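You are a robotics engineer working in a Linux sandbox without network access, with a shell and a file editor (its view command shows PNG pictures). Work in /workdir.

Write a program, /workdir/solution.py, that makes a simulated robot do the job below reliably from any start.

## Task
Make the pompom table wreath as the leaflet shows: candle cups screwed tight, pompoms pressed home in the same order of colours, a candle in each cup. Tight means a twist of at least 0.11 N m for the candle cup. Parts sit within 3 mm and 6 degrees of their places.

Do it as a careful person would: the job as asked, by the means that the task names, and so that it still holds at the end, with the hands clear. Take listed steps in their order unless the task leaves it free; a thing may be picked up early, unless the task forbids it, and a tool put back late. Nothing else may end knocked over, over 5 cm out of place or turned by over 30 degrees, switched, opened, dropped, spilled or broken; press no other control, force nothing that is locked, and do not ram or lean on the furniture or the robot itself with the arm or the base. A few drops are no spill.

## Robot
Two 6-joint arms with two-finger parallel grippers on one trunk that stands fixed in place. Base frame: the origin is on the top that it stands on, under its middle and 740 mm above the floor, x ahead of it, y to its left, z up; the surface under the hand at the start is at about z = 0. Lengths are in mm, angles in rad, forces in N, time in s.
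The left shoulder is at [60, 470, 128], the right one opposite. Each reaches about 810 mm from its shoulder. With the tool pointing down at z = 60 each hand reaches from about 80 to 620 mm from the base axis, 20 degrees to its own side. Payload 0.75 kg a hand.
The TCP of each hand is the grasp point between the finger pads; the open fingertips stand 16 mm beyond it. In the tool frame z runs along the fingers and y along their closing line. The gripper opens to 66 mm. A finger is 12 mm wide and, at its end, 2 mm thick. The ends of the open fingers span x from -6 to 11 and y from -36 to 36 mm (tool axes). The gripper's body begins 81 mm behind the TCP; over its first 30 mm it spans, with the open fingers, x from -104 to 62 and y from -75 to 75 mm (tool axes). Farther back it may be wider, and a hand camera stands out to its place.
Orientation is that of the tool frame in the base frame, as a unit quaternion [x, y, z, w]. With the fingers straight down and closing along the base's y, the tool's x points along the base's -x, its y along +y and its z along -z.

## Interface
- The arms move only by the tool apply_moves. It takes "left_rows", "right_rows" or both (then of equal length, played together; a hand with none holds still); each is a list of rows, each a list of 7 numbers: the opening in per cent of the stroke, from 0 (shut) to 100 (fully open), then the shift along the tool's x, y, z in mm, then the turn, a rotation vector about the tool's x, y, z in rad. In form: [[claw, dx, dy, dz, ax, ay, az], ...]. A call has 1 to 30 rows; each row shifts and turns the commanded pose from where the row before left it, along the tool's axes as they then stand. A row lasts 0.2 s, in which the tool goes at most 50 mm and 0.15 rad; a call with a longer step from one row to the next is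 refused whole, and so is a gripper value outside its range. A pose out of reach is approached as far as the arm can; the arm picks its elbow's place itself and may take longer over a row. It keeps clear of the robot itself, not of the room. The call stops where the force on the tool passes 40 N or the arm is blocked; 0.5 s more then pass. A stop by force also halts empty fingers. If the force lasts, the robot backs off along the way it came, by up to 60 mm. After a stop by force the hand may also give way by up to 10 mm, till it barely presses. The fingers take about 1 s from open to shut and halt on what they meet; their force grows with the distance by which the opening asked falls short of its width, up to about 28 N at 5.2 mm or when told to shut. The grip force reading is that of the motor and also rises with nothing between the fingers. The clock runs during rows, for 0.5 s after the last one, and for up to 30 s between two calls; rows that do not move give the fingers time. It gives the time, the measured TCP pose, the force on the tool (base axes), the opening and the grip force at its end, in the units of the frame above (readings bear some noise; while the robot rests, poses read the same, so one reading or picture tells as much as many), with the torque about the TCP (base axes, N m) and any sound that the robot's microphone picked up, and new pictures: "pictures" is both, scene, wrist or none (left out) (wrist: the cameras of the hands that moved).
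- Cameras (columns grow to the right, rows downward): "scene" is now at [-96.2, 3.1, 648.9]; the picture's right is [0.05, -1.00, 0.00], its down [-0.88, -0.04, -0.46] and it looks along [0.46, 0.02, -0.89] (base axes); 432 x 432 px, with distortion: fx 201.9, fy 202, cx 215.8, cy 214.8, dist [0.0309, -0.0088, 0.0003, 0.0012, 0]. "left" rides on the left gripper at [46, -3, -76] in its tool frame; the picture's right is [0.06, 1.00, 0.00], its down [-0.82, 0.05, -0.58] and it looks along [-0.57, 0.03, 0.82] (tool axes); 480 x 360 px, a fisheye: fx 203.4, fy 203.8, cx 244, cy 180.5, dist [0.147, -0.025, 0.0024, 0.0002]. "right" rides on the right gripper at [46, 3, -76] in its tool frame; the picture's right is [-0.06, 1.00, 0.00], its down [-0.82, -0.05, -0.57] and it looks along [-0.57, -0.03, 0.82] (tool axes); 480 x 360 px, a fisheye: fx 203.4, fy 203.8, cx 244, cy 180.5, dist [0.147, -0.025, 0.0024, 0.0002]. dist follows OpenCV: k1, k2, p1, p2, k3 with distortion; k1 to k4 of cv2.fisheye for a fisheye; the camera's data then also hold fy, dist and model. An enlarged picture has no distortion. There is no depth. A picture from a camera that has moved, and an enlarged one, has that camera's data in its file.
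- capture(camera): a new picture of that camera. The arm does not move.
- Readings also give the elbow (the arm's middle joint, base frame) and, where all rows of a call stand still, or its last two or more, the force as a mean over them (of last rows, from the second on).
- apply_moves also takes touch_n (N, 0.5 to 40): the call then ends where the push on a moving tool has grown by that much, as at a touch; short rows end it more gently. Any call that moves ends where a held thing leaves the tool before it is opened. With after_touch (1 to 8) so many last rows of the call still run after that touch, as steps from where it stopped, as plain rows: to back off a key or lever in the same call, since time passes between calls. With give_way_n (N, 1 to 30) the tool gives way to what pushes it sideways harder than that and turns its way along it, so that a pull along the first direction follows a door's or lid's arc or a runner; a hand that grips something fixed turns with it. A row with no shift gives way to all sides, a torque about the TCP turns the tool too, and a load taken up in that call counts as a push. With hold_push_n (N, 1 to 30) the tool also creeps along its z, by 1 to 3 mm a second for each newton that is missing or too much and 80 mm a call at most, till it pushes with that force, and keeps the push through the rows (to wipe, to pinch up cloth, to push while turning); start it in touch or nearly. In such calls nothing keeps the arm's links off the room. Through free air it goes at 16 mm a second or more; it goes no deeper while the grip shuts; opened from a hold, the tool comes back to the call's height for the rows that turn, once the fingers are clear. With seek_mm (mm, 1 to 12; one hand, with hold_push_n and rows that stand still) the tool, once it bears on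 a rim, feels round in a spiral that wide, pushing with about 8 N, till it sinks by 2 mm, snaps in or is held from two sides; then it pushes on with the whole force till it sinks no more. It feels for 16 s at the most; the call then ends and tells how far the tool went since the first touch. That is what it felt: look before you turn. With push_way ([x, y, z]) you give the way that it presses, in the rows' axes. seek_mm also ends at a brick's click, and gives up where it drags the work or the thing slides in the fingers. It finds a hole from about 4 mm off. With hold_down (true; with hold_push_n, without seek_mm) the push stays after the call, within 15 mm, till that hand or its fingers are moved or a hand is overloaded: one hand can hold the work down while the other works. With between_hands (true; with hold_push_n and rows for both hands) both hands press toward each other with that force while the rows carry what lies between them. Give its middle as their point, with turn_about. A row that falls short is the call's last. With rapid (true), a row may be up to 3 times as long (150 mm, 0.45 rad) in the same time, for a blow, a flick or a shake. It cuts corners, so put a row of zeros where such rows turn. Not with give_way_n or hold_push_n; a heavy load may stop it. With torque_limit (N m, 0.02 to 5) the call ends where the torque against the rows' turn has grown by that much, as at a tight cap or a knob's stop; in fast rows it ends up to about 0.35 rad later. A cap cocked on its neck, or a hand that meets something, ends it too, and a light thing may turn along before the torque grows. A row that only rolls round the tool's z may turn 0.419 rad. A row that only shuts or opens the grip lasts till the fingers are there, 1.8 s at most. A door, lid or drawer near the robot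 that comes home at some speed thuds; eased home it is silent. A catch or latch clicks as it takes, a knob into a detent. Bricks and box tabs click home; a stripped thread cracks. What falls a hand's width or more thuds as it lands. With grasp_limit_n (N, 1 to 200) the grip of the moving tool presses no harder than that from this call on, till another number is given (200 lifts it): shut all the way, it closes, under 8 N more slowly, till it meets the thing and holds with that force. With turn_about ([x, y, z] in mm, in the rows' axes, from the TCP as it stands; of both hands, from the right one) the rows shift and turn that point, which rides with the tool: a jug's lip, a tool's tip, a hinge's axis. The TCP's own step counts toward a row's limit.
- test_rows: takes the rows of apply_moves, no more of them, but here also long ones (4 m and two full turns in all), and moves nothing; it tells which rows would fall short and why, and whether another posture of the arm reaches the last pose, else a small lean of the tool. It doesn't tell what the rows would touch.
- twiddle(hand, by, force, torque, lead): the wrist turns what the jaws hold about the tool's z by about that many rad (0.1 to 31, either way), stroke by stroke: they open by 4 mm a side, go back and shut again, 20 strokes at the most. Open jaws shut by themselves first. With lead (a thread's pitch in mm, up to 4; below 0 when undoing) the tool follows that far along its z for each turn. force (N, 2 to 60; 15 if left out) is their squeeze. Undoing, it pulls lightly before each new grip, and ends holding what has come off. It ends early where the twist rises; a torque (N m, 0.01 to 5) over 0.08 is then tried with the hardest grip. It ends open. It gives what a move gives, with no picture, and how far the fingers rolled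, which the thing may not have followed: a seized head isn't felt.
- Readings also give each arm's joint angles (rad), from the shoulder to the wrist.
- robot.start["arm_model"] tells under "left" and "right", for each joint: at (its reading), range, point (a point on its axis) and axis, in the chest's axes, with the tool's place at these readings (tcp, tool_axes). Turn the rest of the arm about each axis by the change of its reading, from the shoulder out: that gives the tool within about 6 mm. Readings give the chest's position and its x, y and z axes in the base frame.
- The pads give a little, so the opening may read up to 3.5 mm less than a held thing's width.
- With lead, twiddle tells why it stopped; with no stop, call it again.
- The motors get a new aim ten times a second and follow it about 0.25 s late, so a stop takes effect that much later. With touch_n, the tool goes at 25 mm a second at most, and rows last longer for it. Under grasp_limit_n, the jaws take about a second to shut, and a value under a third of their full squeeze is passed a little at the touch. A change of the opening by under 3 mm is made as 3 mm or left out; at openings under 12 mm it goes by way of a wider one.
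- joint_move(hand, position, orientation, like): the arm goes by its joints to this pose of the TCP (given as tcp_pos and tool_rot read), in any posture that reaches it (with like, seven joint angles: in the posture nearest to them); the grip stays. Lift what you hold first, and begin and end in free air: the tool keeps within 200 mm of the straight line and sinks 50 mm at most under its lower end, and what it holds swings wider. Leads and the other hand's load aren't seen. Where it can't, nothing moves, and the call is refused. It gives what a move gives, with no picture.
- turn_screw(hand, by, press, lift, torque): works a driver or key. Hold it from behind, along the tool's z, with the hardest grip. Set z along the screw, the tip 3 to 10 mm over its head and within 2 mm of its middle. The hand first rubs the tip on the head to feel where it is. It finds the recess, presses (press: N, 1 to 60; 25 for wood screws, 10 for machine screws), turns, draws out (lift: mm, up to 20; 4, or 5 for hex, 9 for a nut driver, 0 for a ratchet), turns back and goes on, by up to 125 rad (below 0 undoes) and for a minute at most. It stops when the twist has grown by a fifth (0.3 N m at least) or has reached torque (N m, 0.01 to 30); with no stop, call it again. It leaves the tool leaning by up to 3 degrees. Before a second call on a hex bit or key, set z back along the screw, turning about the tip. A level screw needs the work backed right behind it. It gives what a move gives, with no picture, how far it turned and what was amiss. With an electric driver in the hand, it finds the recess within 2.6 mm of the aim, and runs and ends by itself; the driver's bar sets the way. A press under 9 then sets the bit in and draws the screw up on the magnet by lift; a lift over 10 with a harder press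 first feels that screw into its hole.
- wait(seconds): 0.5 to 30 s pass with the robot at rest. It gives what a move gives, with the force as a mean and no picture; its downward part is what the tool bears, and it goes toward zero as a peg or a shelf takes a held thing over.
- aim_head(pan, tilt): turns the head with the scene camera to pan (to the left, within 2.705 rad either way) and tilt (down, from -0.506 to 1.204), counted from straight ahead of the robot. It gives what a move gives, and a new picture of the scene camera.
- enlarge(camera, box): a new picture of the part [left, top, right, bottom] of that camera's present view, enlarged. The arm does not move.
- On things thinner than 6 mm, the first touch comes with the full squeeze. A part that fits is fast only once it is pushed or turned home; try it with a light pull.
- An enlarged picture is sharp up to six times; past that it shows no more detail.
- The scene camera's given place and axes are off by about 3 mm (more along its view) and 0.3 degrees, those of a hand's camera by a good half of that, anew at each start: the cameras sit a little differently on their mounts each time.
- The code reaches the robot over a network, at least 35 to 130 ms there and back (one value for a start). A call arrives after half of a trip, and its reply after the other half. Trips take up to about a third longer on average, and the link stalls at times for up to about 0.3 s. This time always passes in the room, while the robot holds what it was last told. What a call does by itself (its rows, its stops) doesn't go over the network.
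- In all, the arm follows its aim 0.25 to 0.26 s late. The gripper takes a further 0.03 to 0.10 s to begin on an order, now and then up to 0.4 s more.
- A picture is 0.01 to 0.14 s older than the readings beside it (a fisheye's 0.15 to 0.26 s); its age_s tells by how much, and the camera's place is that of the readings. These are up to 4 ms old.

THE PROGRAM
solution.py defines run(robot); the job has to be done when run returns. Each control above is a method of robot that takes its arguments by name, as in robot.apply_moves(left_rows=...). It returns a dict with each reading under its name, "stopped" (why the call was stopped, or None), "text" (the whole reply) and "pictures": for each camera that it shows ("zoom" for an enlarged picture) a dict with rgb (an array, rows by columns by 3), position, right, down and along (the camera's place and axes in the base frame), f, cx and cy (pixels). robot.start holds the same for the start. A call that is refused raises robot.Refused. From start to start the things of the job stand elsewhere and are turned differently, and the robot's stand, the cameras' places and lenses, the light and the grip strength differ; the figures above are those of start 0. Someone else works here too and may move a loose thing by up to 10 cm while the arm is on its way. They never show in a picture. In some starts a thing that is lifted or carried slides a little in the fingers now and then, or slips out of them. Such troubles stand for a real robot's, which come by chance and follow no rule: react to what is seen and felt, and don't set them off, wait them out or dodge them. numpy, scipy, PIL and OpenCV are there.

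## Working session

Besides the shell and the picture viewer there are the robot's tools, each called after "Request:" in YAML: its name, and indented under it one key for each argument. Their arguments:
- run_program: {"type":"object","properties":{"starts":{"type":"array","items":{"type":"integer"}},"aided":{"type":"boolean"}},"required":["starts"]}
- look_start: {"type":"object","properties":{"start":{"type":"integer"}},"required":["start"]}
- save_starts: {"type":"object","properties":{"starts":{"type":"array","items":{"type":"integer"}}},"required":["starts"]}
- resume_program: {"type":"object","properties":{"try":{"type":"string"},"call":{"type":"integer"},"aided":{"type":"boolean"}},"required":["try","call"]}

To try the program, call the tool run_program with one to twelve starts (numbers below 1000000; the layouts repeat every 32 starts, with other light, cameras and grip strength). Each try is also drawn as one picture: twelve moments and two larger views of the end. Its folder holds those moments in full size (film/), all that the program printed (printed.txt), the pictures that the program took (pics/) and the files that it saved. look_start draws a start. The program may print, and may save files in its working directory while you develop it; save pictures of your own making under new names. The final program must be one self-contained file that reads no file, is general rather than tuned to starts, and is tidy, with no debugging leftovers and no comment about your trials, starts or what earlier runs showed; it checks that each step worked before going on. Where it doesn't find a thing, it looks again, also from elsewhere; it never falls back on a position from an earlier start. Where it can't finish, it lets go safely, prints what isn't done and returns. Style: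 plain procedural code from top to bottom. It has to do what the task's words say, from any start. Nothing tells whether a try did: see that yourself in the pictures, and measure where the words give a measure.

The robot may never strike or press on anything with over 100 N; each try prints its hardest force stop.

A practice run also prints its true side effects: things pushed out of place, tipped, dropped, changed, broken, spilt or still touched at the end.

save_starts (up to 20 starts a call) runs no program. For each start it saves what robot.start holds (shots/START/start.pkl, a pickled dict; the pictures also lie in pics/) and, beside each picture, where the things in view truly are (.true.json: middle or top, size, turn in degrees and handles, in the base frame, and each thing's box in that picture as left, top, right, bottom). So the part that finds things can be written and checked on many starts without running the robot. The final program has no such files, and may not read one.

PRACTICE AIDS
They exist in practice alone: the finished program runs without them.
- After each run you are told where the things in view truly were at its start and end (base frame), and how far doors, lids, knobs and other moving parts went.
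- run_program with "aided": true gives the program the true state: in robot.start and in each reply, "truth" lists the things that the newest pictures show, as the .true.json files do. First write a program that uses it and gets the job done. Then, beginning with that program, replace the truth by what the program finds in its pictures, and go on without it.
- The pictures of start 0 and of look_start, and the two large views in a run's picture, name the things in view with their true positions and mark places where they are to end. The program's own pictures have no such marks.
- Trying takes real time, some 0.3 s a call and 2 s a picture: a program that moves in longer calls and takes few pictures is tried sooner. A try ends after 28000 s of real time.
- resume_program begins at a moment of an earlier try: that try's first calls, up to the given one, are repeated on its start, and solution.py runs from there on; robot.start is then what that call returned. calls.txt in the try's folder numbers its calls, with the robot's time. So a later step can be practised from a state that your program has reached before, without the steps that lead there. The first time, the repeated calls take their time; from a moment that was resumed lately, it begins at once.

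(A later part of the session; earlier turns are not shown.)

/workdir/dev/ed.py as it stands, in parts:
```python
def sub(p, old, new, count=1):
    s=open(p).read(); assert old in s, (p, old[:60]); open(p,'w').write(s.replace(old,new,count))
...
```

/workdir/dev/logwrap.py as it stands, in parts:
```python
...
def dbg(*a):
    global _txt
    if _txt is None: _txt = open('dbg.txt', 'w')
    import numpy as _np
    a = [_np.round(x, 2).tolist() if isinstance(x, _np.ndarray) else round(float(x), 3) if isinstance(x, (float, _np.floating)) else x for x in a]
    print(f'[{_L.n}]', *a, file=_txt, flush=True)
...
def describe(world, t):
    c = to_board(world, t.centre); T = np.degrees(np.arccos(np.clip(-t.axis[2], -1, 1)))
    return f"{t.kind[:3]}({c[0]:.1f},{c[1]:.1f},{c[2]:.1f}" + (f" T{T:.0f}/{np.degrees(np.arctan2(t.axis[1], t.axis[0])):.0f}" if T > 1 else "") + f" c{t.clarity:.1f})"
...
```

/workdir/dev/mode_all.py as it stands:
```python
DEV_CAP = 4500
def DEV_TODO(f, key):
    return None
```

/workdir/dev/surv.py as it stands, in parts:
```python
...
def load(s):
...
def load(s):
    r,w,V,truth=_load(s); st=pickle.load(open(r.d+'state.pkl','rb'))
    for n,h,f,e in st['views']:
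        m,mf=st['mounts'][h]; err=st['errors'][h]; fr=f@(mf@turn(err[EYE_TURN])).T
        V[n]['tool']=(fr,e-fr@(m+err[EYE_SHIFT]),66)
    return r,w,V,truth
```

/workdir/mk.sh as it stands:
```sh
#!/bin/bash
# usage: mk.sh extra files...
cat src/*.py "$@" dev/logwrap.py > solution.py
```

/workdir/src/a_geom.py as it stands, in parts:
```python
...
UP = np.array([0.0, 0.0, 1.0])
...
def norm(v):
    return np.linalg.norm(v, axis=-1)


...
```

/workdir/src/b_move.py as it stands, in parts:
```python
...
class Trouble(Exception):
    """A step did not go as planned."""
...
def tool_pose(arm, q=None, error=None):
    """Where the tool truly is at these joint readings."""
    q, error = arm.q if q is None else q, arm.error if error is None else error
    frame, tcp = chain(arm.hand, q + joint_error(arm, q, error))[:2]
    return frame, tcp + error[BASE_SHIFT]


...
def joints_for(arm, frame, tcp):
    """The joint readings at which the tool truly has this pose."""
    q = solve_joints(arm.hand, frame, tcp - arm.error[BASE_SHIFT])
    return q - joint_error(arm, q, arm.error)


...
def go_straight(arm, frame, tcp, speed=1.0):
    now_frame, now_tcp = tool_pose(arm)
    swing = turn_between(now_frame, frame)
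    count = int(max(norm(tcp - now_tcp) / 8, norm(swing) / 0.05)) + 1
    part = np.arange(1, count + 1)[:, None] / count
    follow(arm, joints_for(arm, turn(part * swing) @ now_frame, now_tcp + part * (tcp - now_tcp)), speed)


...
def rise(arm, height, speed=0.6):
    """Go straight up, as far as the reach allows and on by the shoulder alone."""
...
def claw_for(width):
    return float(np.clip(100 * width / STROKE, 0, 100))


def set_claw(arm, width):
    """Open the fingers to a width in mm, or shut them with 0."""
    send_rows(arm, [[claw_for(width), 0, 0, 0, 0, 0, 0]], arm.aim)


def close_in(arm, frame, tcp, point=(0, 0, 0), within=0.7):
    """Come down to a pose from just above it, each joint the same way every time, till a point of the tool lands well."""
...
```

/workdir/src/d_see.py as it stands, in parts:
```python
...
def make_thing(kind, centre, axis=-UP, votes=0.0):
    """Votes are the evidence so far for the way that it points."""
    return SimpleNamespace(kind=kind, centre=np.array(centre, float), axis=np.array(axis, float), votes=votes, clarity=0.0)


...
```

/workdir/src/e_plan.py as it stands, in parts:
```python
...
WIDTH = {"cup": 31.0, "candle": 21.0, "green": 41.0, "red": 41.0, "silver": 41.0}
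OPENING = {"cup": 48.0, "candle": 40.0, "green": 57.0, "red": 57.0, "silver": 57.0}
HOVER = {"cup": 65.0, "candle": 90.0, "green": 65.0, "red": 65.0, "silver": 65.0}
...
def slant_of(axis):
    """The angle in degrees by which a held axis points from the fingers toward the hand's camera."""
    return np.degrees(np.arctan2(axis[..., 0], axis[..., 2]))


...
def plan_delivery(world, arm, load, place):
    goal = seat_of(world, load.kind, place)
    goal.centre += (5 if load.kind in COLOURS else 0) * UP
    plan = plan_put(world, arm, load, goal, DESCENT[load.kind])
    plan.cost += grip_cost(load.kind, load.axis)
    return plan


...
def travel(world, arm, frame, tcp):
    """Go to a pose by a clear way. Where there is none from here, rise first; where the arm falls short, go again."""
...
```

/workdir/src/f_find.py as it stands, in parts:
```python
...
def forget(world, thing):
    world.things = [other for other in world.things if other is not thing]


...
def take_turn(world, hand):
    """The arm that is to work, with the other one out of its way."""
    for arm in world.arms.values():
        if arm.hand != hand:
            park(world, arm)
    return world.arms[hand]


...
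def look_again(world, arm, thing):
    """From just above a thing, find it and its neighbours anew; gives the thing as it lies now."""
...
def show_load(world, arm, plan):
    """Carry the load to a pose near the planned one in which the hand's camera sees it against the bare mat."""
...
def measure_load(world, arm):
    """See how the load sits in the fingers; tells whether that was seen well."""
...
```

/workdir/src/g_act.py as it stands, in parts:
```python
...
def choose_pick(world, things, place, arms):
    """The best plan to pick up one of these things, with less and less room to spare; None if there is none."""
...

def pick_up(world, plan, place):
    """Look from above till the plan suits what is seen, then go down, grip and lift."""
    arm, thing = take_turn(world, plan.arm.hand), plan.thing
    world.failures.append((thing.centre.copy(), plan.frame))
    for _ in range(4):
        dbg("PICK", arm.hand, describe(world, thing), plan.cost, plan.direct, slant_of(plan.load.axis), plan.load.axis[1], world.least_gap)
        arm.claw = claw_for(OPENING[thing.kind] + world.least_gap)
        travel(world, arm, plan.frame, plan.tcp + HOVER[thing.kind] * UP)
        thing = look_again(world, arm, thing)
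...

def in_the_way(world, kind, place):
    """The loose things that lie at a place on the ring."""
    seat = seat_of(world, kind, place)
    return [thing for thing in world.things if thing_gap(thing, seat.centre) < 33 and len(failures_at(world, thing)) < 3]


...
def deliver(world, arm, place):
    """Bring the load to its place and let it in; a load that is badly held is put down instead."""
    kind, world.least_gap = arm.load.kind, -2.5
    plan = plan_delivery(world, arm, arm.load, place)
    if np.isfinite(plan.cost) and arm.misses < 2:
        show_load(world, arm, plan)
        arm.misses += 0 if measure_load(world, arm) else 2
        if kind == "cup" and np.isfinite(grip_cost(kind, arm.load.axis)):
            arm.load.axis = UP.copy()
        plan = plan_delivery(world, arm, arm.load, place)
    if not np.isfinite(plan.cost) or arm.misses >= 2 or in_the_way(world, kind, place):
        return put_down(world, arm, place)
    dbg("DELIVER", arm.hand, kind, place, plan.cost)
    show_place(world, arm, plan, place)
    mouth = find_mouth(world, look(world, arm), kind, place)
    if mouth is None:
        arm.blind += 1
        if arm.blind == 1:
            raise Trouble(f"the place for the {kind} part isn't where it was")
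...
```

```bash
cd /workdir && cat src/f_find.py
```

```text
# ---------------------------------------------------------------------------------------------------------------------
# Keeping track of where everything is. world.things are the loose parts, world.placed those that are on the ring.

NEAR_PATCHES = [(x, y, 0) for x in (-95, 105) for y in range(-500, 501, 200)]
FAR_PATCHES = [(-295, y, 0) for y in range(-400, 401, 200)] + [(300, -310, 0), (300, -510, 0), (-420, 200, 0), (-420, -200, 0)]
# Hand poses from which each arm learns its errors: x, y, z, heading, tilt and lean, mirrored for the right hand.
LEARNING_POSES = [(-30, 110, 210, -0.6, 0, 0), (0, 90, 160, -2.2, -0.1, 0), (-40, 90, 150, -1.0, 0.45, 0),
                  (-10, 110, 150, 0.7, 0.1, -0.3), (-20, 220, 200, 0, -0.15, 0)]


def calibrate(world, arm):
    side = SIDE[arm.hand]
    for x, y, z, heading, tilt, lean in LEARNING_POSES:
        frame, tcp = tool_frame(side * heading, tilt, side * lean), on_board(world, [x, side * y, z])
        while not joints_for(arm, frame, tcp)[2] > STRAIGHT_ELBOW + 0.5:
            tcp = tcp + 5 * unit((shoulder_of(arm.hand) - tcp) * [1, 1, 0])
        travel(world, arm, frame, tcp)
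        look(world, arm)
    dbg("calib", arm.hand, np.degrees(arm.error[:6]), arm.error[6:9], arm.error[12:15])
    park(world, arm)


def nearest(things, thing, within):
    """The nearest of the things that is of the same kind and within a distance, if any."""
    gaps = [norm(other.centre - thing.centre) if other.kind == thing.kind else np.inf for other in things]
    return things[int(np.argmin(gaps))] if min(gaps, default=np.inf) < within else None


def forget(world, thing):
    world.things = [other for other in world.things if other is not thing]


def note_thing(world, view, thing):
    """Enter a thing seen in a view in the list of loose parts, unless it is a placed one or a clearer one lies there."""
    seats = [seat_of(world, kind, place) for kind, place in world.placed]
    rivals = [other for other in world.things if norm(other.centre - thing.centre) < 25]
    if any(thing_gap(seat, thing.centre) < 6 for seat in seats) or any(other.clarity > thing.clarity for other in rivals):
        return
    vote_on_axis(world, view, thing)
    for other in rivals:
        forget(world, other)
    world.things.append(thing)


def missing(world, kind):
    return len(STEPS[kind]) - sum(thing.kind == kind for thing in all_things(world))


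def zoom_patch(world, patch):
    corners = [[x, y, z] for x in (-120, 120) for y in (-120, 120) for z in (10, 50)]
    return on_board(world, patch), zoom_scene(world, on_board(world, np.add(patch, corners)))


def gather(world, patches):
    """List the loose parts anew from scene views; gives the kinds and places of all that may show the ring."""
    world.things, marks = [], []
    for hole in STAND_HOLES:
        candle = make_thing("candle", on_board(world, hole * [1, 1, 0] + (BOARD_TOP + 50) * UP))
        wood = on_board(world, [-40, hole[1], STAND_TOP])
        view = min(patches, key=lambda patch: norm(patch[0] - wood))[1]
        if shows_candle(view, candle, wood):
            candle.clarity = 3.0
            world.things.append(candle)
    for middle, view in patches:
        for thing in find_things(world, view, middle, (108, 108)):
            marks.append((thing.kind, thing.centre))
            note_thing(world, view, thing)
        marks += [("hole", hole) for hole in at_height(view, find_holes(view, middle, (110, 110)), RING_TOP)]
    return marks


def follow_ring(world, marks):
    """Match the ring's holes and parts with the marks seen; tells whether it has been moved."""
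    filled = {place: kind for kind, place in world.placed if kind != "candle"}
    kinds = [filled.get(place, "hole" if place in HOLES else "stud") for place in range(16)]
    marks = [(kind, complex(*place[:2])) for kind, place in marks if norm(place[:2] - world.ring[:2]) < 270]
    seen, model = np.array([place for _, place in marks], complex), PLACES[:, 0] + 1j * PLACES[:, 1]
    alike = np.reshape([[kind == other for other in kinds] for kind, _ in marks], (-1, 16))
    i, j = np.nonzero(alike)
    spans, lengths = seen[i] - seen[i][:, None], model[j] - model[j][:, None]
    a, b = np.nonzero(np.triu((np.abs(lengths) > 120) & (np.abs(np.abs(spans) - np.abs(lengths)) < 5)))
    turns = np.angle(spans[a, b] / lengths[a, b] / np.exp(1j * world.ring[2]))
    best = (3.5, None)
    for first, second, change in zip(a, b, turns):
        rotor = np.exp(1j * (world.ring[2] + change))
        middle = (seen[i[first]] + seen[i[second]] - rotor * (model[j[first]] + model[j[second]])) / 2
        fits = alike * np.clip(1 - (np.abs(seen[:, None] - middle - rotor * model) / 8) ** 2, 0, 1)
        score = fits.max(0).sum() - 1.5 * abs(change)
        if score > best[0]:
            best = (score, np.array([middle.real, middle.imag, world.ring[2] + change]))
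    ring_touched(world)
    dbg("ring match", best[0], best[1], world.ring)
    if best[1] is None or norm(on_ring(best[1], PLACES) - on_ring(world.ring, PLACES)).max() < 7:
        return False
    world.ring, world.ring_spread = best[1], np.diag([4.0, 4.0, 0.03]) ** 2
    return True


def survey(world):
    """With both arms out of the way, find the ring and all loose parts anew."""
    for arm in world.arms.values():
        park(world, arm)
    patches = [zoom_patch(world, patch) for patch in NEAR_PATCHES]
    if follow_ring(world, gather(world, patches)):
        follow_ring(world, gather(world, patches))
    for patch in FAR_PATCHES:
        if any(missing(world, kind) > 0 for kind in ("cup",) + COLOURS):
            patches.append(zoom_patch(world, patch))
            for thing in find_things(world, patches[-1][1], patches[-1][0], (108, 108)):
                note_thing(world, patches[-1][1], thing)
    for middle, view in patches:
        if missing(world, "candle") > 0:
            for thing in find_things(world, view, middle, (108, 108), ["candle"]):
                note_thing(world, view, thing)
    dbg("survey", [missing(world, kind) for kind in STEPS], *[describe(world, thing) for thing in world.things])
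    keep("things", world)


def take_turn(world, hand):
    """The arm that is to work, with the other one out of its way."""
    for arm in world.arms.values():
        if arm.hand != hand:
            park(world, arm)
    return world.arms[hand]


def look_from_above(world, arm, point):
    """A view of a point from about a hand's length above it, or None where the arm can't get there."""
    frames = tool_frame(np.arange(0, 6.2, 0.39)[:, None], [-0.2, 0.1, 0.4, 0.7]).reshape(-1, 3, 3)
    tcps = point - 165 * frames[:, :, 2]
    costs = pose_costs(world, arm, frames, tcps, 4 + 4 * frames[:, 2, 2], STROKE + 30, 0, all_things(world))
    if not np.isfinite(costs.min()):
        return None
    arm.claw = 100.0
    travel(world, arm, frames[costs.argmin()], tcps[costs.argmin()])
    return look(world, arm)


def sweep(world, kind):
    """Search with the hand cameras for parts that the scene camera doesn't show."""
    sides = sorted(SIDE, key=lambda hand: sum(thing.kind == kind and thing.centre[1] * SIDE[hand] > 0 for thing in all_things(world)))
    spots = [(70, 400), (-90, 440), (-200, 280), (-40, 240), (120, 200), (-20, 40), (-290, 120), (40, 540), (280, 340), (280, 520)]
    for hand in sides:
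        for x, y in spots:
            point = on_board(world, [x, y * SIDE[hand], 30])
            if missing(world, kind) > 0 and on_table(world, point):
                view = look_from_above(world, take_turn(world, hand), point)
                for thing in find_things(world, view, point, (140, 140), [kind]) if view else []:
                    note_thing(world, view, thing)


def look_again(world, arm, thing):
    """From just above a thing, find it and its neighbours anew; gives the thing as it lies now."""
    view = look(world, arm)
    stand = min(on_board(world, STAND_HOLES), key=lambda hole: norm(hole - thing.centre))
    in_stand = thing.kind == "candle" and norm((stand - thing.centre)[:2]) < 5
    kinds = ("cup",) + COLOURS
    if thing.kind == "candle" and not in_stand:
        forget(world, thing)
        kinds = ("candle",) + kinds
    seen = find_things(world, view, thing.centre, (130, 130), kinds)
    for other in seen:
        known = nearest(world.things, other, 25)
        if known is not None and other.kind in COLOURS:
            known.centre = other.centre
        elif known is None or known is thing:
            if known is thing and abs(other.axis @ thing.axis) > 0.8:
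                other.axis, other.votes = other.axis * np.sign(other.axis @ thing.axis), thing.votes
            forget(world, known)
            note_thing(world, view, other)
    if in_stand:
        fitted, share = fit_thing(world, view, thing)
        dbg("stand", share, fitted.centre - thing.centre)
        if share > 0.35 and norm(fitted.centre - thing.centre) < 8:
            return thing
    elif thing.kind in COLOURS and nearest(seen, thing, 1e-6):
        return refine(world, arm, thing)
    forget(world, thing)
    others = [other for other in seen if any(other is listed for listed in world.things)]
    found = nearest(others, thing, 140)
    if found is None:
        raise Trouble(f"the {thing.kind} part isn't where it was seen")
    return refine(world, arm, found)


def refine(world, arm, thing):
    """Settle a resting thing's place and direction on an enlarged hand picture. A lying cup looks nearly square."""
    if thing.kind == "candle":
        return thing
    view = cover_up(world, zoom_hand(arm, thing.centre + 45 * DIRECTIONS[::100]))
    turns = about_z(np.arange(4 if thing.kind == "cup" and abs(thing.axis[2]) < 0.5 else 1) * np.pi / 2)
    fits = [fit_thing(world, view, make_thing(thing.kind, thing.centre, axis)) for axis in turns @ thing.axis]
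    fitted, share = max(fits, key=lambda fit: fit[1] + (len(fits) > 1 and 0.15 * band_sign(view, fit[0].centre, fit[0].axis)))
    if share > 0.35:
        thing.votes = thing.votes * (fitted.axis @ thing.axis > 0.8)
        thing.centre, thing.axis = fitted.centre, fitted.axis
    vote_on_axis(world, view, thing)
    dbg("refine", share, describe(world, thing), true_near(world, thing.centre))
    return thing


def load_in_room(arm):
    frame, tcp = tool_pose(arm)
    return make_thing(arm.load.kind, tcp + frame @ arm.load.centre, frame @ arm.load.axis)


def end_of(thing):
    return thing.centre + {"cup": 15.5, "candle": 50.0}.get(thing.kind, PEG_END) * thing.axis


def show_load(world, arm, plan):
    """Carry the load to a pose near the planned one in which the hand's camera sees it against the bare mat."""
    load, end = arm.load, end_of(arm.load)
    probes = np.r_[[end] * 8, circle_points(load.centre, unit(load.centre - arm.mount), 25, 8)]
    spots = plan_grid(on_board(world, [7.5, 0, 0]), (180, 420), 20, 105).reshape(-1, 3)
    backs = np.repeat([0, 0.3, 0.6, 0.9], len(spots))
    frames = plan.frame @ about_y(backs)
    tcps = np.tile(spots, (4, 1)) - frames @ end
    eyes, sights = tcps + frames @ arm.mount, unit(probes - arm.mount) @ np.swapaxes(frames, 1, 2)
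    costs = backs + norm(tcps - plan.tcp) / 120
    for height in (30, 55):
        behind = eyes[:, None] + sights * ((height - eyes[:, 2:]) / np.minimum(sights[..., 2], -0.05))[..., None]
        local = to_board(world, behind)[..., :2]
        on_mat = (np.abs(local - BLOCKS[0][0]) < np.array(BLOCKS[0][1]) - 25).all(-1)
        costs = costs + 0.3 * (1 - on_mat * ramp(room_gap(world, behind, all_things(world)), 5, 20)).sum(-1)
        costs = costs + 1.5 * (load.kind == "silver") * (local[..., 0] > LEAFLET[0, 0]).any(-1)
    costs = costs + posture_cost(arm, joints_for(arm, frames, tcps))
    best = np.argsort(costs)[:150]
    gaps = hand_gap(world, frames[best], tcps[best], hand_balls(arm.width, load), all_things(world))
    best = best[np.argmin(costs[best] + 20 * ramp(gaps, 15, 0))]
    travel(world, arm, frames[best], tcps[best])


def show_place(world, arm, plan, place):
    """Carry the load to a pose over the planned one in which the hand's camera sees its place."""
    load, end = arm.load, end_of(arm.load)
    mouth, radius = mouth_of(world, load.kind, place), 15 if load.kind == "candle" else 9
    moves = np.array([[x, y, z, back] for x in range(-40, 41, 20) for y in range(-40, 41, 20) for z in (0, 20, 45)
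                      for back in (0, 0.17, 0.35, 0.55)])
    frames = plan.frame @ about_y(moves[:, 3])
    tcps = plan.tcp + plan.frame @ end + DESCENT[load.kind] * UP + moves[:, :3] - frames @ end
    probes, eyes = circle_points(mouth, UP, radius, 8), (tcps + frames @ arm.mount)[:, None]
    local = (probes - tcps[:, None]) @ frames
    seen = in_sight(dict(arm.lens, eye=arm.mount, frame=arm.mount_frame, tool=(np.eye(3), np.zeros(3), arm.width)), local)
    neighbours = [thing for thing in all_things(world) if 20 < norm((thing.centre - mouth)[:2]) < 130]
    for part in np.linspace(0.05, 0.8, 16):
        sight = local + part * (arm.mount - local)
        seen &= (thing_gap(load, sight) > 1.5) & (norm(sight - end) > 6)
        for thing in neighbours:
            seen &= thing_gap(thing, probes + part * (eyes - probes)) > 2
    seen = (seen & (unit(eyes - probes)[..., 2] > 0.45)) | (load.kind == "cup")
    costs = norm(moves * [1, 1, 0.7, 80]) / 40 + posture_cost(arm, joints_for(arm, frames, tcps)) + 20 * (1 - seen.mean(1))
    costs = costs + 20 * ramp(hand_gap(world, frames, tcps, hand_balls(arm.width, load), all_things(world)), 8, 0) * moves.any(1)
    best = costs.argmin()
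    dbg("sight", moves[best], seen[best].mean(), costs[best])
    travel(world, arm, frames[best], tcps[best])


def measure_load(world, arm):
    """See how the load sits in the fingers; tells whether that was seen well."""
    frame, tcp = tool_pose(arm)
    thing = load_in_room(arm)
    ends = [thing.centre, end_of(thing)]
    view = zoom_hand(arm, np.concatenate([end + reach * DIRECTIONS[::100] for end, reach in zip(ends, (29, 18))]))
    layers = edge_layers(view, thing.kind, thing.centre, thing.axis)
    swing = {"cup": 0.15 * frame[:, 1], "candle": [[0.04], [0.15]] * frame.T[:2]}.get(thing.kind, [])
    centre, axis, share = fit_outline(view, layers, thing.centre, thing.axis, np.diag([5, 1, 5]) @ frame.T, swing,
                                      reaches=(9, 6, 4, 2.5, 1.5, 1.5))
    dbg("load", thing.kind, share, arm.load.centre, frame.T @ (centre - tcp))
    if thing.kind in COLOURS:
        axis = DIRECTIONS[(peg_votes(view, centre, DIRECTIONS) + 2 * DIRECTIONS @ axis).argmax()]
        _, axis, peg_share = fit_outline(view, edge_layers(view, "peg", centre, axis), centre, axis, [], 0.1 * np.eye(3),
                                         reaches=(3, 2, 1.2, 1.2))
        share = min(share, peg_share)
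        if peg_share < 0.15:
            axis = unit(axis + unit(centre - view["eye"]))
    dbg("  axis", share, slant_of(arm.load.axis), arm.load.axis[1], slant_of(frame.T @ axis), (frame.T @ axis)[1])
    keep("load", make_thing(thing.kind, centre, axis), thing)
    arm.load.centre, arm.load.axis = frame.T @ (centre - tcp), frame.T @ axis
    return share > 0.3
```

```bash
cd /workdir && cat dev/ed.py && python - <<'EOF'
exec(open('dev/ed.py').read())
s=open(G).read()
a=s.index('def pick_up(world, plan, place):'); b=s.index('def in_the_way(')
new='''def hover_over(world, arm, plan, place):
    """Look at a thing from above till the plan suits what is seen; gives the plan as it is then."""
    for _ in range(4):
        thing = plan.thing
        dbg("PICK", arm.hand, describe(world, thing), plan.cost, plan.direct, slant_of(plan.load.axis), plan.load.axis[1], world.least_gap)
        arm.claw = claw_for(OPENING[thing.kind] + world.least_gap)
        travel(world, arm, plan.frame, plan.tcp + HOVER[thing.kind] * UP)
        plan = choose_pick(world, [look_again(world, arm, thing)], place, [arm])
        if plan is None:
            raise Trouble(f"the {thing.kind} part can't be gripped where it lies")
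        hover = joints_for(arm, plan.frame, plan.tcp + HOVER[thing.kind] * UP)
        if np.abs(hover - arm.q).max() < 0.45 and norm((plan.tcp - tool_pose(arm)[1])[:2]) < 25:
            break
    arm.claw = claw_for(OPENING[thing.kind] + world.least_gap)
    if np.abs(hover - arm.q).max() > 0.02:
        travel(world, arm, plan.frame, plan.tcp + HOVER[thing.kind] * UP)
    return plan


def grip_and_lift(world, arm, plan):
    thing = plan.thing
    go_straight(arm, plan.frame, plan.tcp + 4 * UP, 0.4)
    close_in(arm, plan.frame, plan.tcp, plan.load.centre, 1.2)
    frame, tcp = tool_pose(arm)
    set_claw(arm, 0)
    dbg("grip", arm.width, plan.direct, slant_of(plan.load.axis), tcp - plan.tcp)
    if abs(arm.width - WIDTH[thing.kind]) > 4.5:
        raise Trouble(f"the grip missed the {thing.kind} part")
    rise(arm, 27, 0.25)
    dbg("lifted", tool_pose(arm)[1] - tcp)
    if tool_pose(arm)[1][2] < tcp[2] + 15:
        go_straight(arm, frame, tcp, 0.15)
        raise Trouble(f"the {thing.kind} part is stuck")
    forget(world, thing)
    arm.load = make_thing(thing.kind, frame.T @ (thing.centre - tcp) * [1, 0, 1], plan.load.axis)
    arm.misses = arm.blind = 0


def pick_up(world, plan, place):
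    """Take a thing as planned. A grip that fails is noted, so that the next one is another."""
    arm = take_turn(world, plan.arm.hand)
    try:
        plan = hover_over(world, arm, plan, place)
        grip_and_lift(world, arm, plan)
    except Trouble:
        world.failures.append((plan.thing.centre.copy(), plan.frame))
        raise
    rise(arm, 35)


'''
open(G,'w').write(s[:a]+new+s[b:])
sub(G,'''    kind, world.least_gap = arm.load.kind, -2.5
    plan = plan_delivery(world, arm, arm.load, place)
    if np.isfinite(plan.cost) and arm.misses < 2:
        show_load(world, arm, plan)
        arm.misses += 0 if measure_load(world, arm) else 2''','''    kind, world.least_gap = arm.load.kind, -2.5
    plan, tries = plan_delivery(world, arm, arm.load, place), 3 if kind == "candle" else 2
    if np.isfinite(plan.cost) and arm.misses < tries:
        show_load(world, arm, plan)
        arm.misses += 0 if measure_load(world, arm) else tries''')
sub(G,'if not np.isfinite(plan.cost) or arm.misses >= 2 or in_the_way','if not np.isfinite(plan.cost) or arm.misses >= tries or in_the_way')
EOF
cat src/b_move.py
```

```text
def sub(p, old, new, count=1):
    s=open(p).read(); assert old in s, (p, old[:60]); open(p,'w').write(s.replace(old,new,count))
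def between(p, start, end, new):
    s=open(p).read(); i=s.index(start); j=s.index(end,i) if end else len(s); open(p,'w').write(s[:i]+new+s[j:])
A,B,C,D,P,F,G=['/workdir/src/'+x+'.py' for x in 'a_geom b_move c_calib d_see e_plan f_find g_act'.split()]
# ---------------------------------------------------------------------------------------------------------------------
# Moving an arm. Its error model is a vector: joint zeros, hand camera shift and turn, base shift, flex under the
# arm's weight, and the play that the joints have taken up in the present posture.

ZEROS, EYE_SHIFT, EYE_TURN, BASE_SHIFT, FLEX, PLAY = (slice(0, 6), slice(6, 9), slice(9, 12), slice(12, 15),
                                                       slice(15, 18), slice(18, 24))
ERROR_SPREAD = np.array([0.025, 0.025, 0.025, 0.06, 0.04, 0.06] + [1.5] * 3 + [0.003] * 3 + [4.0, 4.0, 1.5]
                        + [0.001, 0.002, 0.008] + [0.0006, 0.0006, 0.0008, 0.0015, 0.0012, 0.0015])
SAG = np.array([0.0, 2.9, 2.3, 12.0, 12.0, 0.0]) / 1000
GIVE = np.array([7.5, 2.9, 2.3, 18.0, 12.0, 40.0]) / 1000
FRICTION = np.array([4.0, 12.5, 5.0, 2.5, 3.5, 4.5]) / 1000


class Trouble(Exception):
    """A step did not go as planned."""


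def make_arm(robot, hand):
    arm = SimpleNamespace(robot=robot, hand=hand, error=np.zeros(24), spread=np.diag(ERROR_SPREAD ** 2), q=None,
                          aim=None, claw=100.0, load=None, misses=0, blind=0, parked=False, snapped=False,
                          lens=robot.start["pictures"][hand])
    take_reading(arm, robot.start)
    frame, tcp = chain(hand, arm.q)[:2]
    arm.mount_frame = frame.T @ given_frame(arm.lens)
    arm.mount = frame.T @ (np.array(arm.lens["position"]) - tcp)
    return arm


def take_reading(arm, reply):
    """Joint angles from the joint and pose readings together, which is finer than either."""
    hand = arm.hand
    q = np.delete(np.array(reply[hand + "_joint angles"], float), 2)
    frame, tcp = chain(hand, q)[:2]
    miss = np.r_[reply[hand + "_tcp_pos"] - tcp,
                 turn_between(frame, Rotation.from_quat(reply[hand + "_tool_rot"]).as_matrix())]
    weight = np.array([10.0] * 3 + [1600.0] * 3)
    rows = np.r_[jacobian(hand, q) * weight[:, None], 1600 * np.eye(6)]
    q = q + np.linalg.lstsq(rows, np.r_[miss * weight, np.zeros(6)], rcond=None)[0]
    if arm.q is not None:
        keep = np.ones(24)
        keep[PLAY] = np.exp(-norm(q - arm.q) / 0.3)
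        arm.error = arm.error * keep
        arm.spread = arm.spread * np.outer(keep, keep) + np.diag((1 - keep ** 2) * ERROR_SPREAD ** 2)
    arm.q, arm.reply = q, reply
    arm.width = reply[hand + "_gripper_width"]
    arm.snapped |= any(line.startswith("heard") and "snap" in line for line in reply.get("text", "").splitlines())


def joint_error(arm, q, error):
    flex = np.r_[0.0, error[FLEX], error[FLEX][-1], 0.0]
    return error[ZEROS] + error[PLAY] + flex * weight_torque(arm.hand, q)


def tool_pose(arm, q=None, error=None):
    """Where the tool truly is at these joint readings."""
    q, error = arm.q if q is None else q, arm.error if error is None else error
    frame, tcp = chain(arm.hand, q + joint_error(arm, q, error))[:2]
    return frame, tcp + error[BASE_SHIFT]


def place_of(arm, point):
    frame, tcp = tool_pose(arm)
    return tcp + frame @ point


def joints_for(arm, frame, tcp):
    """The joint readings at which the tool truly has this pose."""
    q = solve_joints(arm.hand, frame, tcp - arm.error[BASE_SHIFT])
    return q - joint_error(arm, q, arm.error)


def rest_aim(arm, q):
    return q - SAG * weight_torque(arm.hand, q)


def sync_aim(arm):
    """Give the arm a known aim at its present pose."""
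    frame, tcp = chain(arm.hand, rest_aim(arm, arm.q))[:2]
    like = np.insert(arm.q, 2, 0.0)
    reply = arm.robot.joint_move(hand=arm.hand, position=tcp.tolist(),
                                 orientation=Rotation.from_matrix(frame).as_quat().tolist(), like=like.tolist())
    arm.aim = frame, tcp
    take_reading(arm, reply)


def send_rows(arm, rows, aim, **options):
    """Play rows that end at a commanded pose. Any stop but at an asked-for torque is trouble."""
    arm.claw, arm.parked = rows[-1][0], False
    size = -(-len(rows) // -(-len(rows) // 30))
    for first in range(0, len(rows), size):
        take_reading(arm, arm.robot.apply_moves(**{arm.hand + "_rows": rows[first:first + size]}, **options))
        stop = arm.reply["stopped"]
        if stop:
            arm.aim = chain(arm.hand, arm.q)[:2]
            if "torque grew" in stop:
                return
            raise Trouble(stop)
    arm.aim = aim


def play_aims(arm, aims):
    """Send the arm through these joint aims, in as few rows as their steps allow."""
    if not np.isfinite(aims).all():
        raise Trouble("a pose is out of reach")
    rows, (frame, tcp) = [], arm.aim
    for next_frame, next_tcp in zip(*chain(arm.hand, np.asarray(aims))[:2]):
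        shift, swing = next_tcp - tcp, turn_between(frame, next_frame)
        parts = int(max(norm(shift) / 49, norm(swing) / 0.148)) + 1
        for _ in range(parts):
            rows.append([arm.claw] + (frame.T @ shift / parts).tolist() + (frame.T @ swing / parts).tolist())
            frame = turn(swing / parts) @ frame
        frame, tcp = next_frame, next_tcp
    send_rows(arm, rows, (frame, tcp))


def friction_aims(arm, points):
    """Aims that bring the joints to these readings in turn, each joint led by its friction."""
    aims, lead, previous = [], np.zeros(6), arm.q
    for q in points:
        lead, previous = np.clip(lead + (q - previous) / 0.002, -1, 1), q
        aims.append(rest_aim(arm, q) + FRICTION * lead)
    return aims


def pass_through(arm, points, trust):
    """Bring the joints to these readings in turn; a share of the miss at the end is put down to the aim."""
    aims = friction_aims(arm, points)
    play_aims(arm, aims)
    arm.aim = chain(arm.hand, aims[-1] + trust * np.clip(arm.q - points[-1], -0.012, 0.012))[:2]


def follow(arm, path, speed=1.0):
    """Follow a dense joint path, easing in and out."""
    path = np.vstack([arm.q, path])
    if not np.isfinite(path).all():
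        raise Trouble("a pose is out of reach")
    frames, tcps = chain(arm.hand, path)[:2]
    effort = np.maximum.reduce([norm(np.diff(tcps, axis=0)) / 42, norm(turn_between(frames[:-1], frames[1:])) / 0.135,
                                np.abs(np.diff(path, axis=0)).max(1) / 0.2]) / speed + 1e-9
    done = np.r_[0, np.cumsum(effort)]
    steps = np.r_[0.5, np.ones(int(done[-1])), 0.5, 0.2] if done[-1] > 0.4 else np.array([0.7, 0.3])
    marks = np.cumsum(steps) / steps.sum() * done[-1]
    pass_through(arm, np.stack([np.interp(marks, done, path[:, j]) for j in range(6)], -1), 0.4)


def go_straight(arm, frame, tcp, speed=1.0):
    now_frame, now_tcp = tool_pose(arm)
    swing = turn_between(now_frame, frame)
    count = int(max(norm(tcp - now_tcp) / 8, norm(swing) / 0.05)) + 1
    part = np.arange(1, count + 1)[:, None] / count
    follow(arm, joints_for(arm, turn(part * swing) @ now_frame, now_tcp + part * (tcp - now_tcp)), speed)


def push_along(arm, frame, point, spots, forces):
    """Take a point of the tool over these spots, the soft joints bent just so that it presses straight down."""
    points = joints_for(arm, np.broadcast_to(frame, (len(spots), 3, 3)), np.array(spots) - frame @ point)
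    frame, tcp = chain(arm.hand, arm.q)[:2]
    downward = -jacobian(arm.hand, arm.q, tcp + frame @ point)[2] / 1000
    play_aims(arm, friction_aims(arm, points + np.outer(forces, GIVE * downward)))


def rise(arm, height, speed=0.6):
    """Go straight up, as far as the reach allows and on by the shoulder alone."""
    frame, tcp = tool_pose(arm)
    heights = np.linspace(0, height, int(height / 5) + 2)
    path = joints_for(arm, np.broadcast_to(frame, (len(heights), 3, 3)), tcp + heights[:, None] * UP)
    fine = ((path > Q_LOW + 0.05) & (path < Q_HIGH - 0.05)).all(1) & (path[:, 2] > STRAIGHT_ELBOW + 0.15)
    path = np.vstack([arm.q, path[1:][np.cumprod(fine[1:]) > 0]])
    left = height - heights[len(path) - 1]
    follow(arm, np.vstack([path, path[-1] - LIFT * left / norm((tcp - shoulder_of(arm.hand))[:2])]), speed)


def roll(arm, angle, lead=0.0, **options):
    """Turn the tool about its own axis, advancing by the lead for each turn."""
    count, (frame, tcp) = int(abs(angle) / 0.41) + 1, arm.aim
    advance = lead * angle / (2 * np.pi)
    send_rows(arm, [[arm.claw, 0, 0, advance / count, 0, 0, angle / count]] * count,
              (frame @ about_z(np.array(angle)), tcp + advance * frame[:, 2]), **options)


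def claw_for(width):
    return float(np.clip(100 * width / STROKE, 0, 100))


def set_claw(arm, width):
    """Open the fingers to a width in mm, or shut them with 0."""
    send_rows(arm, [[claw_for(width), 0, 0, 0, 0, 0, 0]], arm.aim)


def close_in(arm, frame, tcp, point=(0, 0, 0), within=0.7):
    """Come down to a pose from just above it, each joint the same way every time, till a point of the tool lands well."""
    goal, above = [joints_for(arm, frame, tcp + z * UP) for z in (0, 3)]
    way = np.where(goal > above, 1, -1) * np.maximum(np.abs(goal - above), 0.005)
    for _ in range(3):
        pass_through(arm, goal - np.outer([1, 1, 0.5, 0.15, 0], way), 1.0)
        miss = tcp + frame @ point - place_of(arm, point)
        dbg("close", miss, (arm.q - goal) * 1000)
        touches = arm.reply[arm.hand + "_force"][2] > 10
        if touches and miss[2] < -3.5:
            raise Trouble("the hand is blocked")
        if touches or norm(miss[:2]) < within and abs(miss[2]) < 1.3:
            return
```

```bash
cd /workdir && ./mk.sh dev/mode_all.py && python -c "import ast;ast.parse(open('solution.py').read())" && python -c "import solution"
```

```text
(no output)
```

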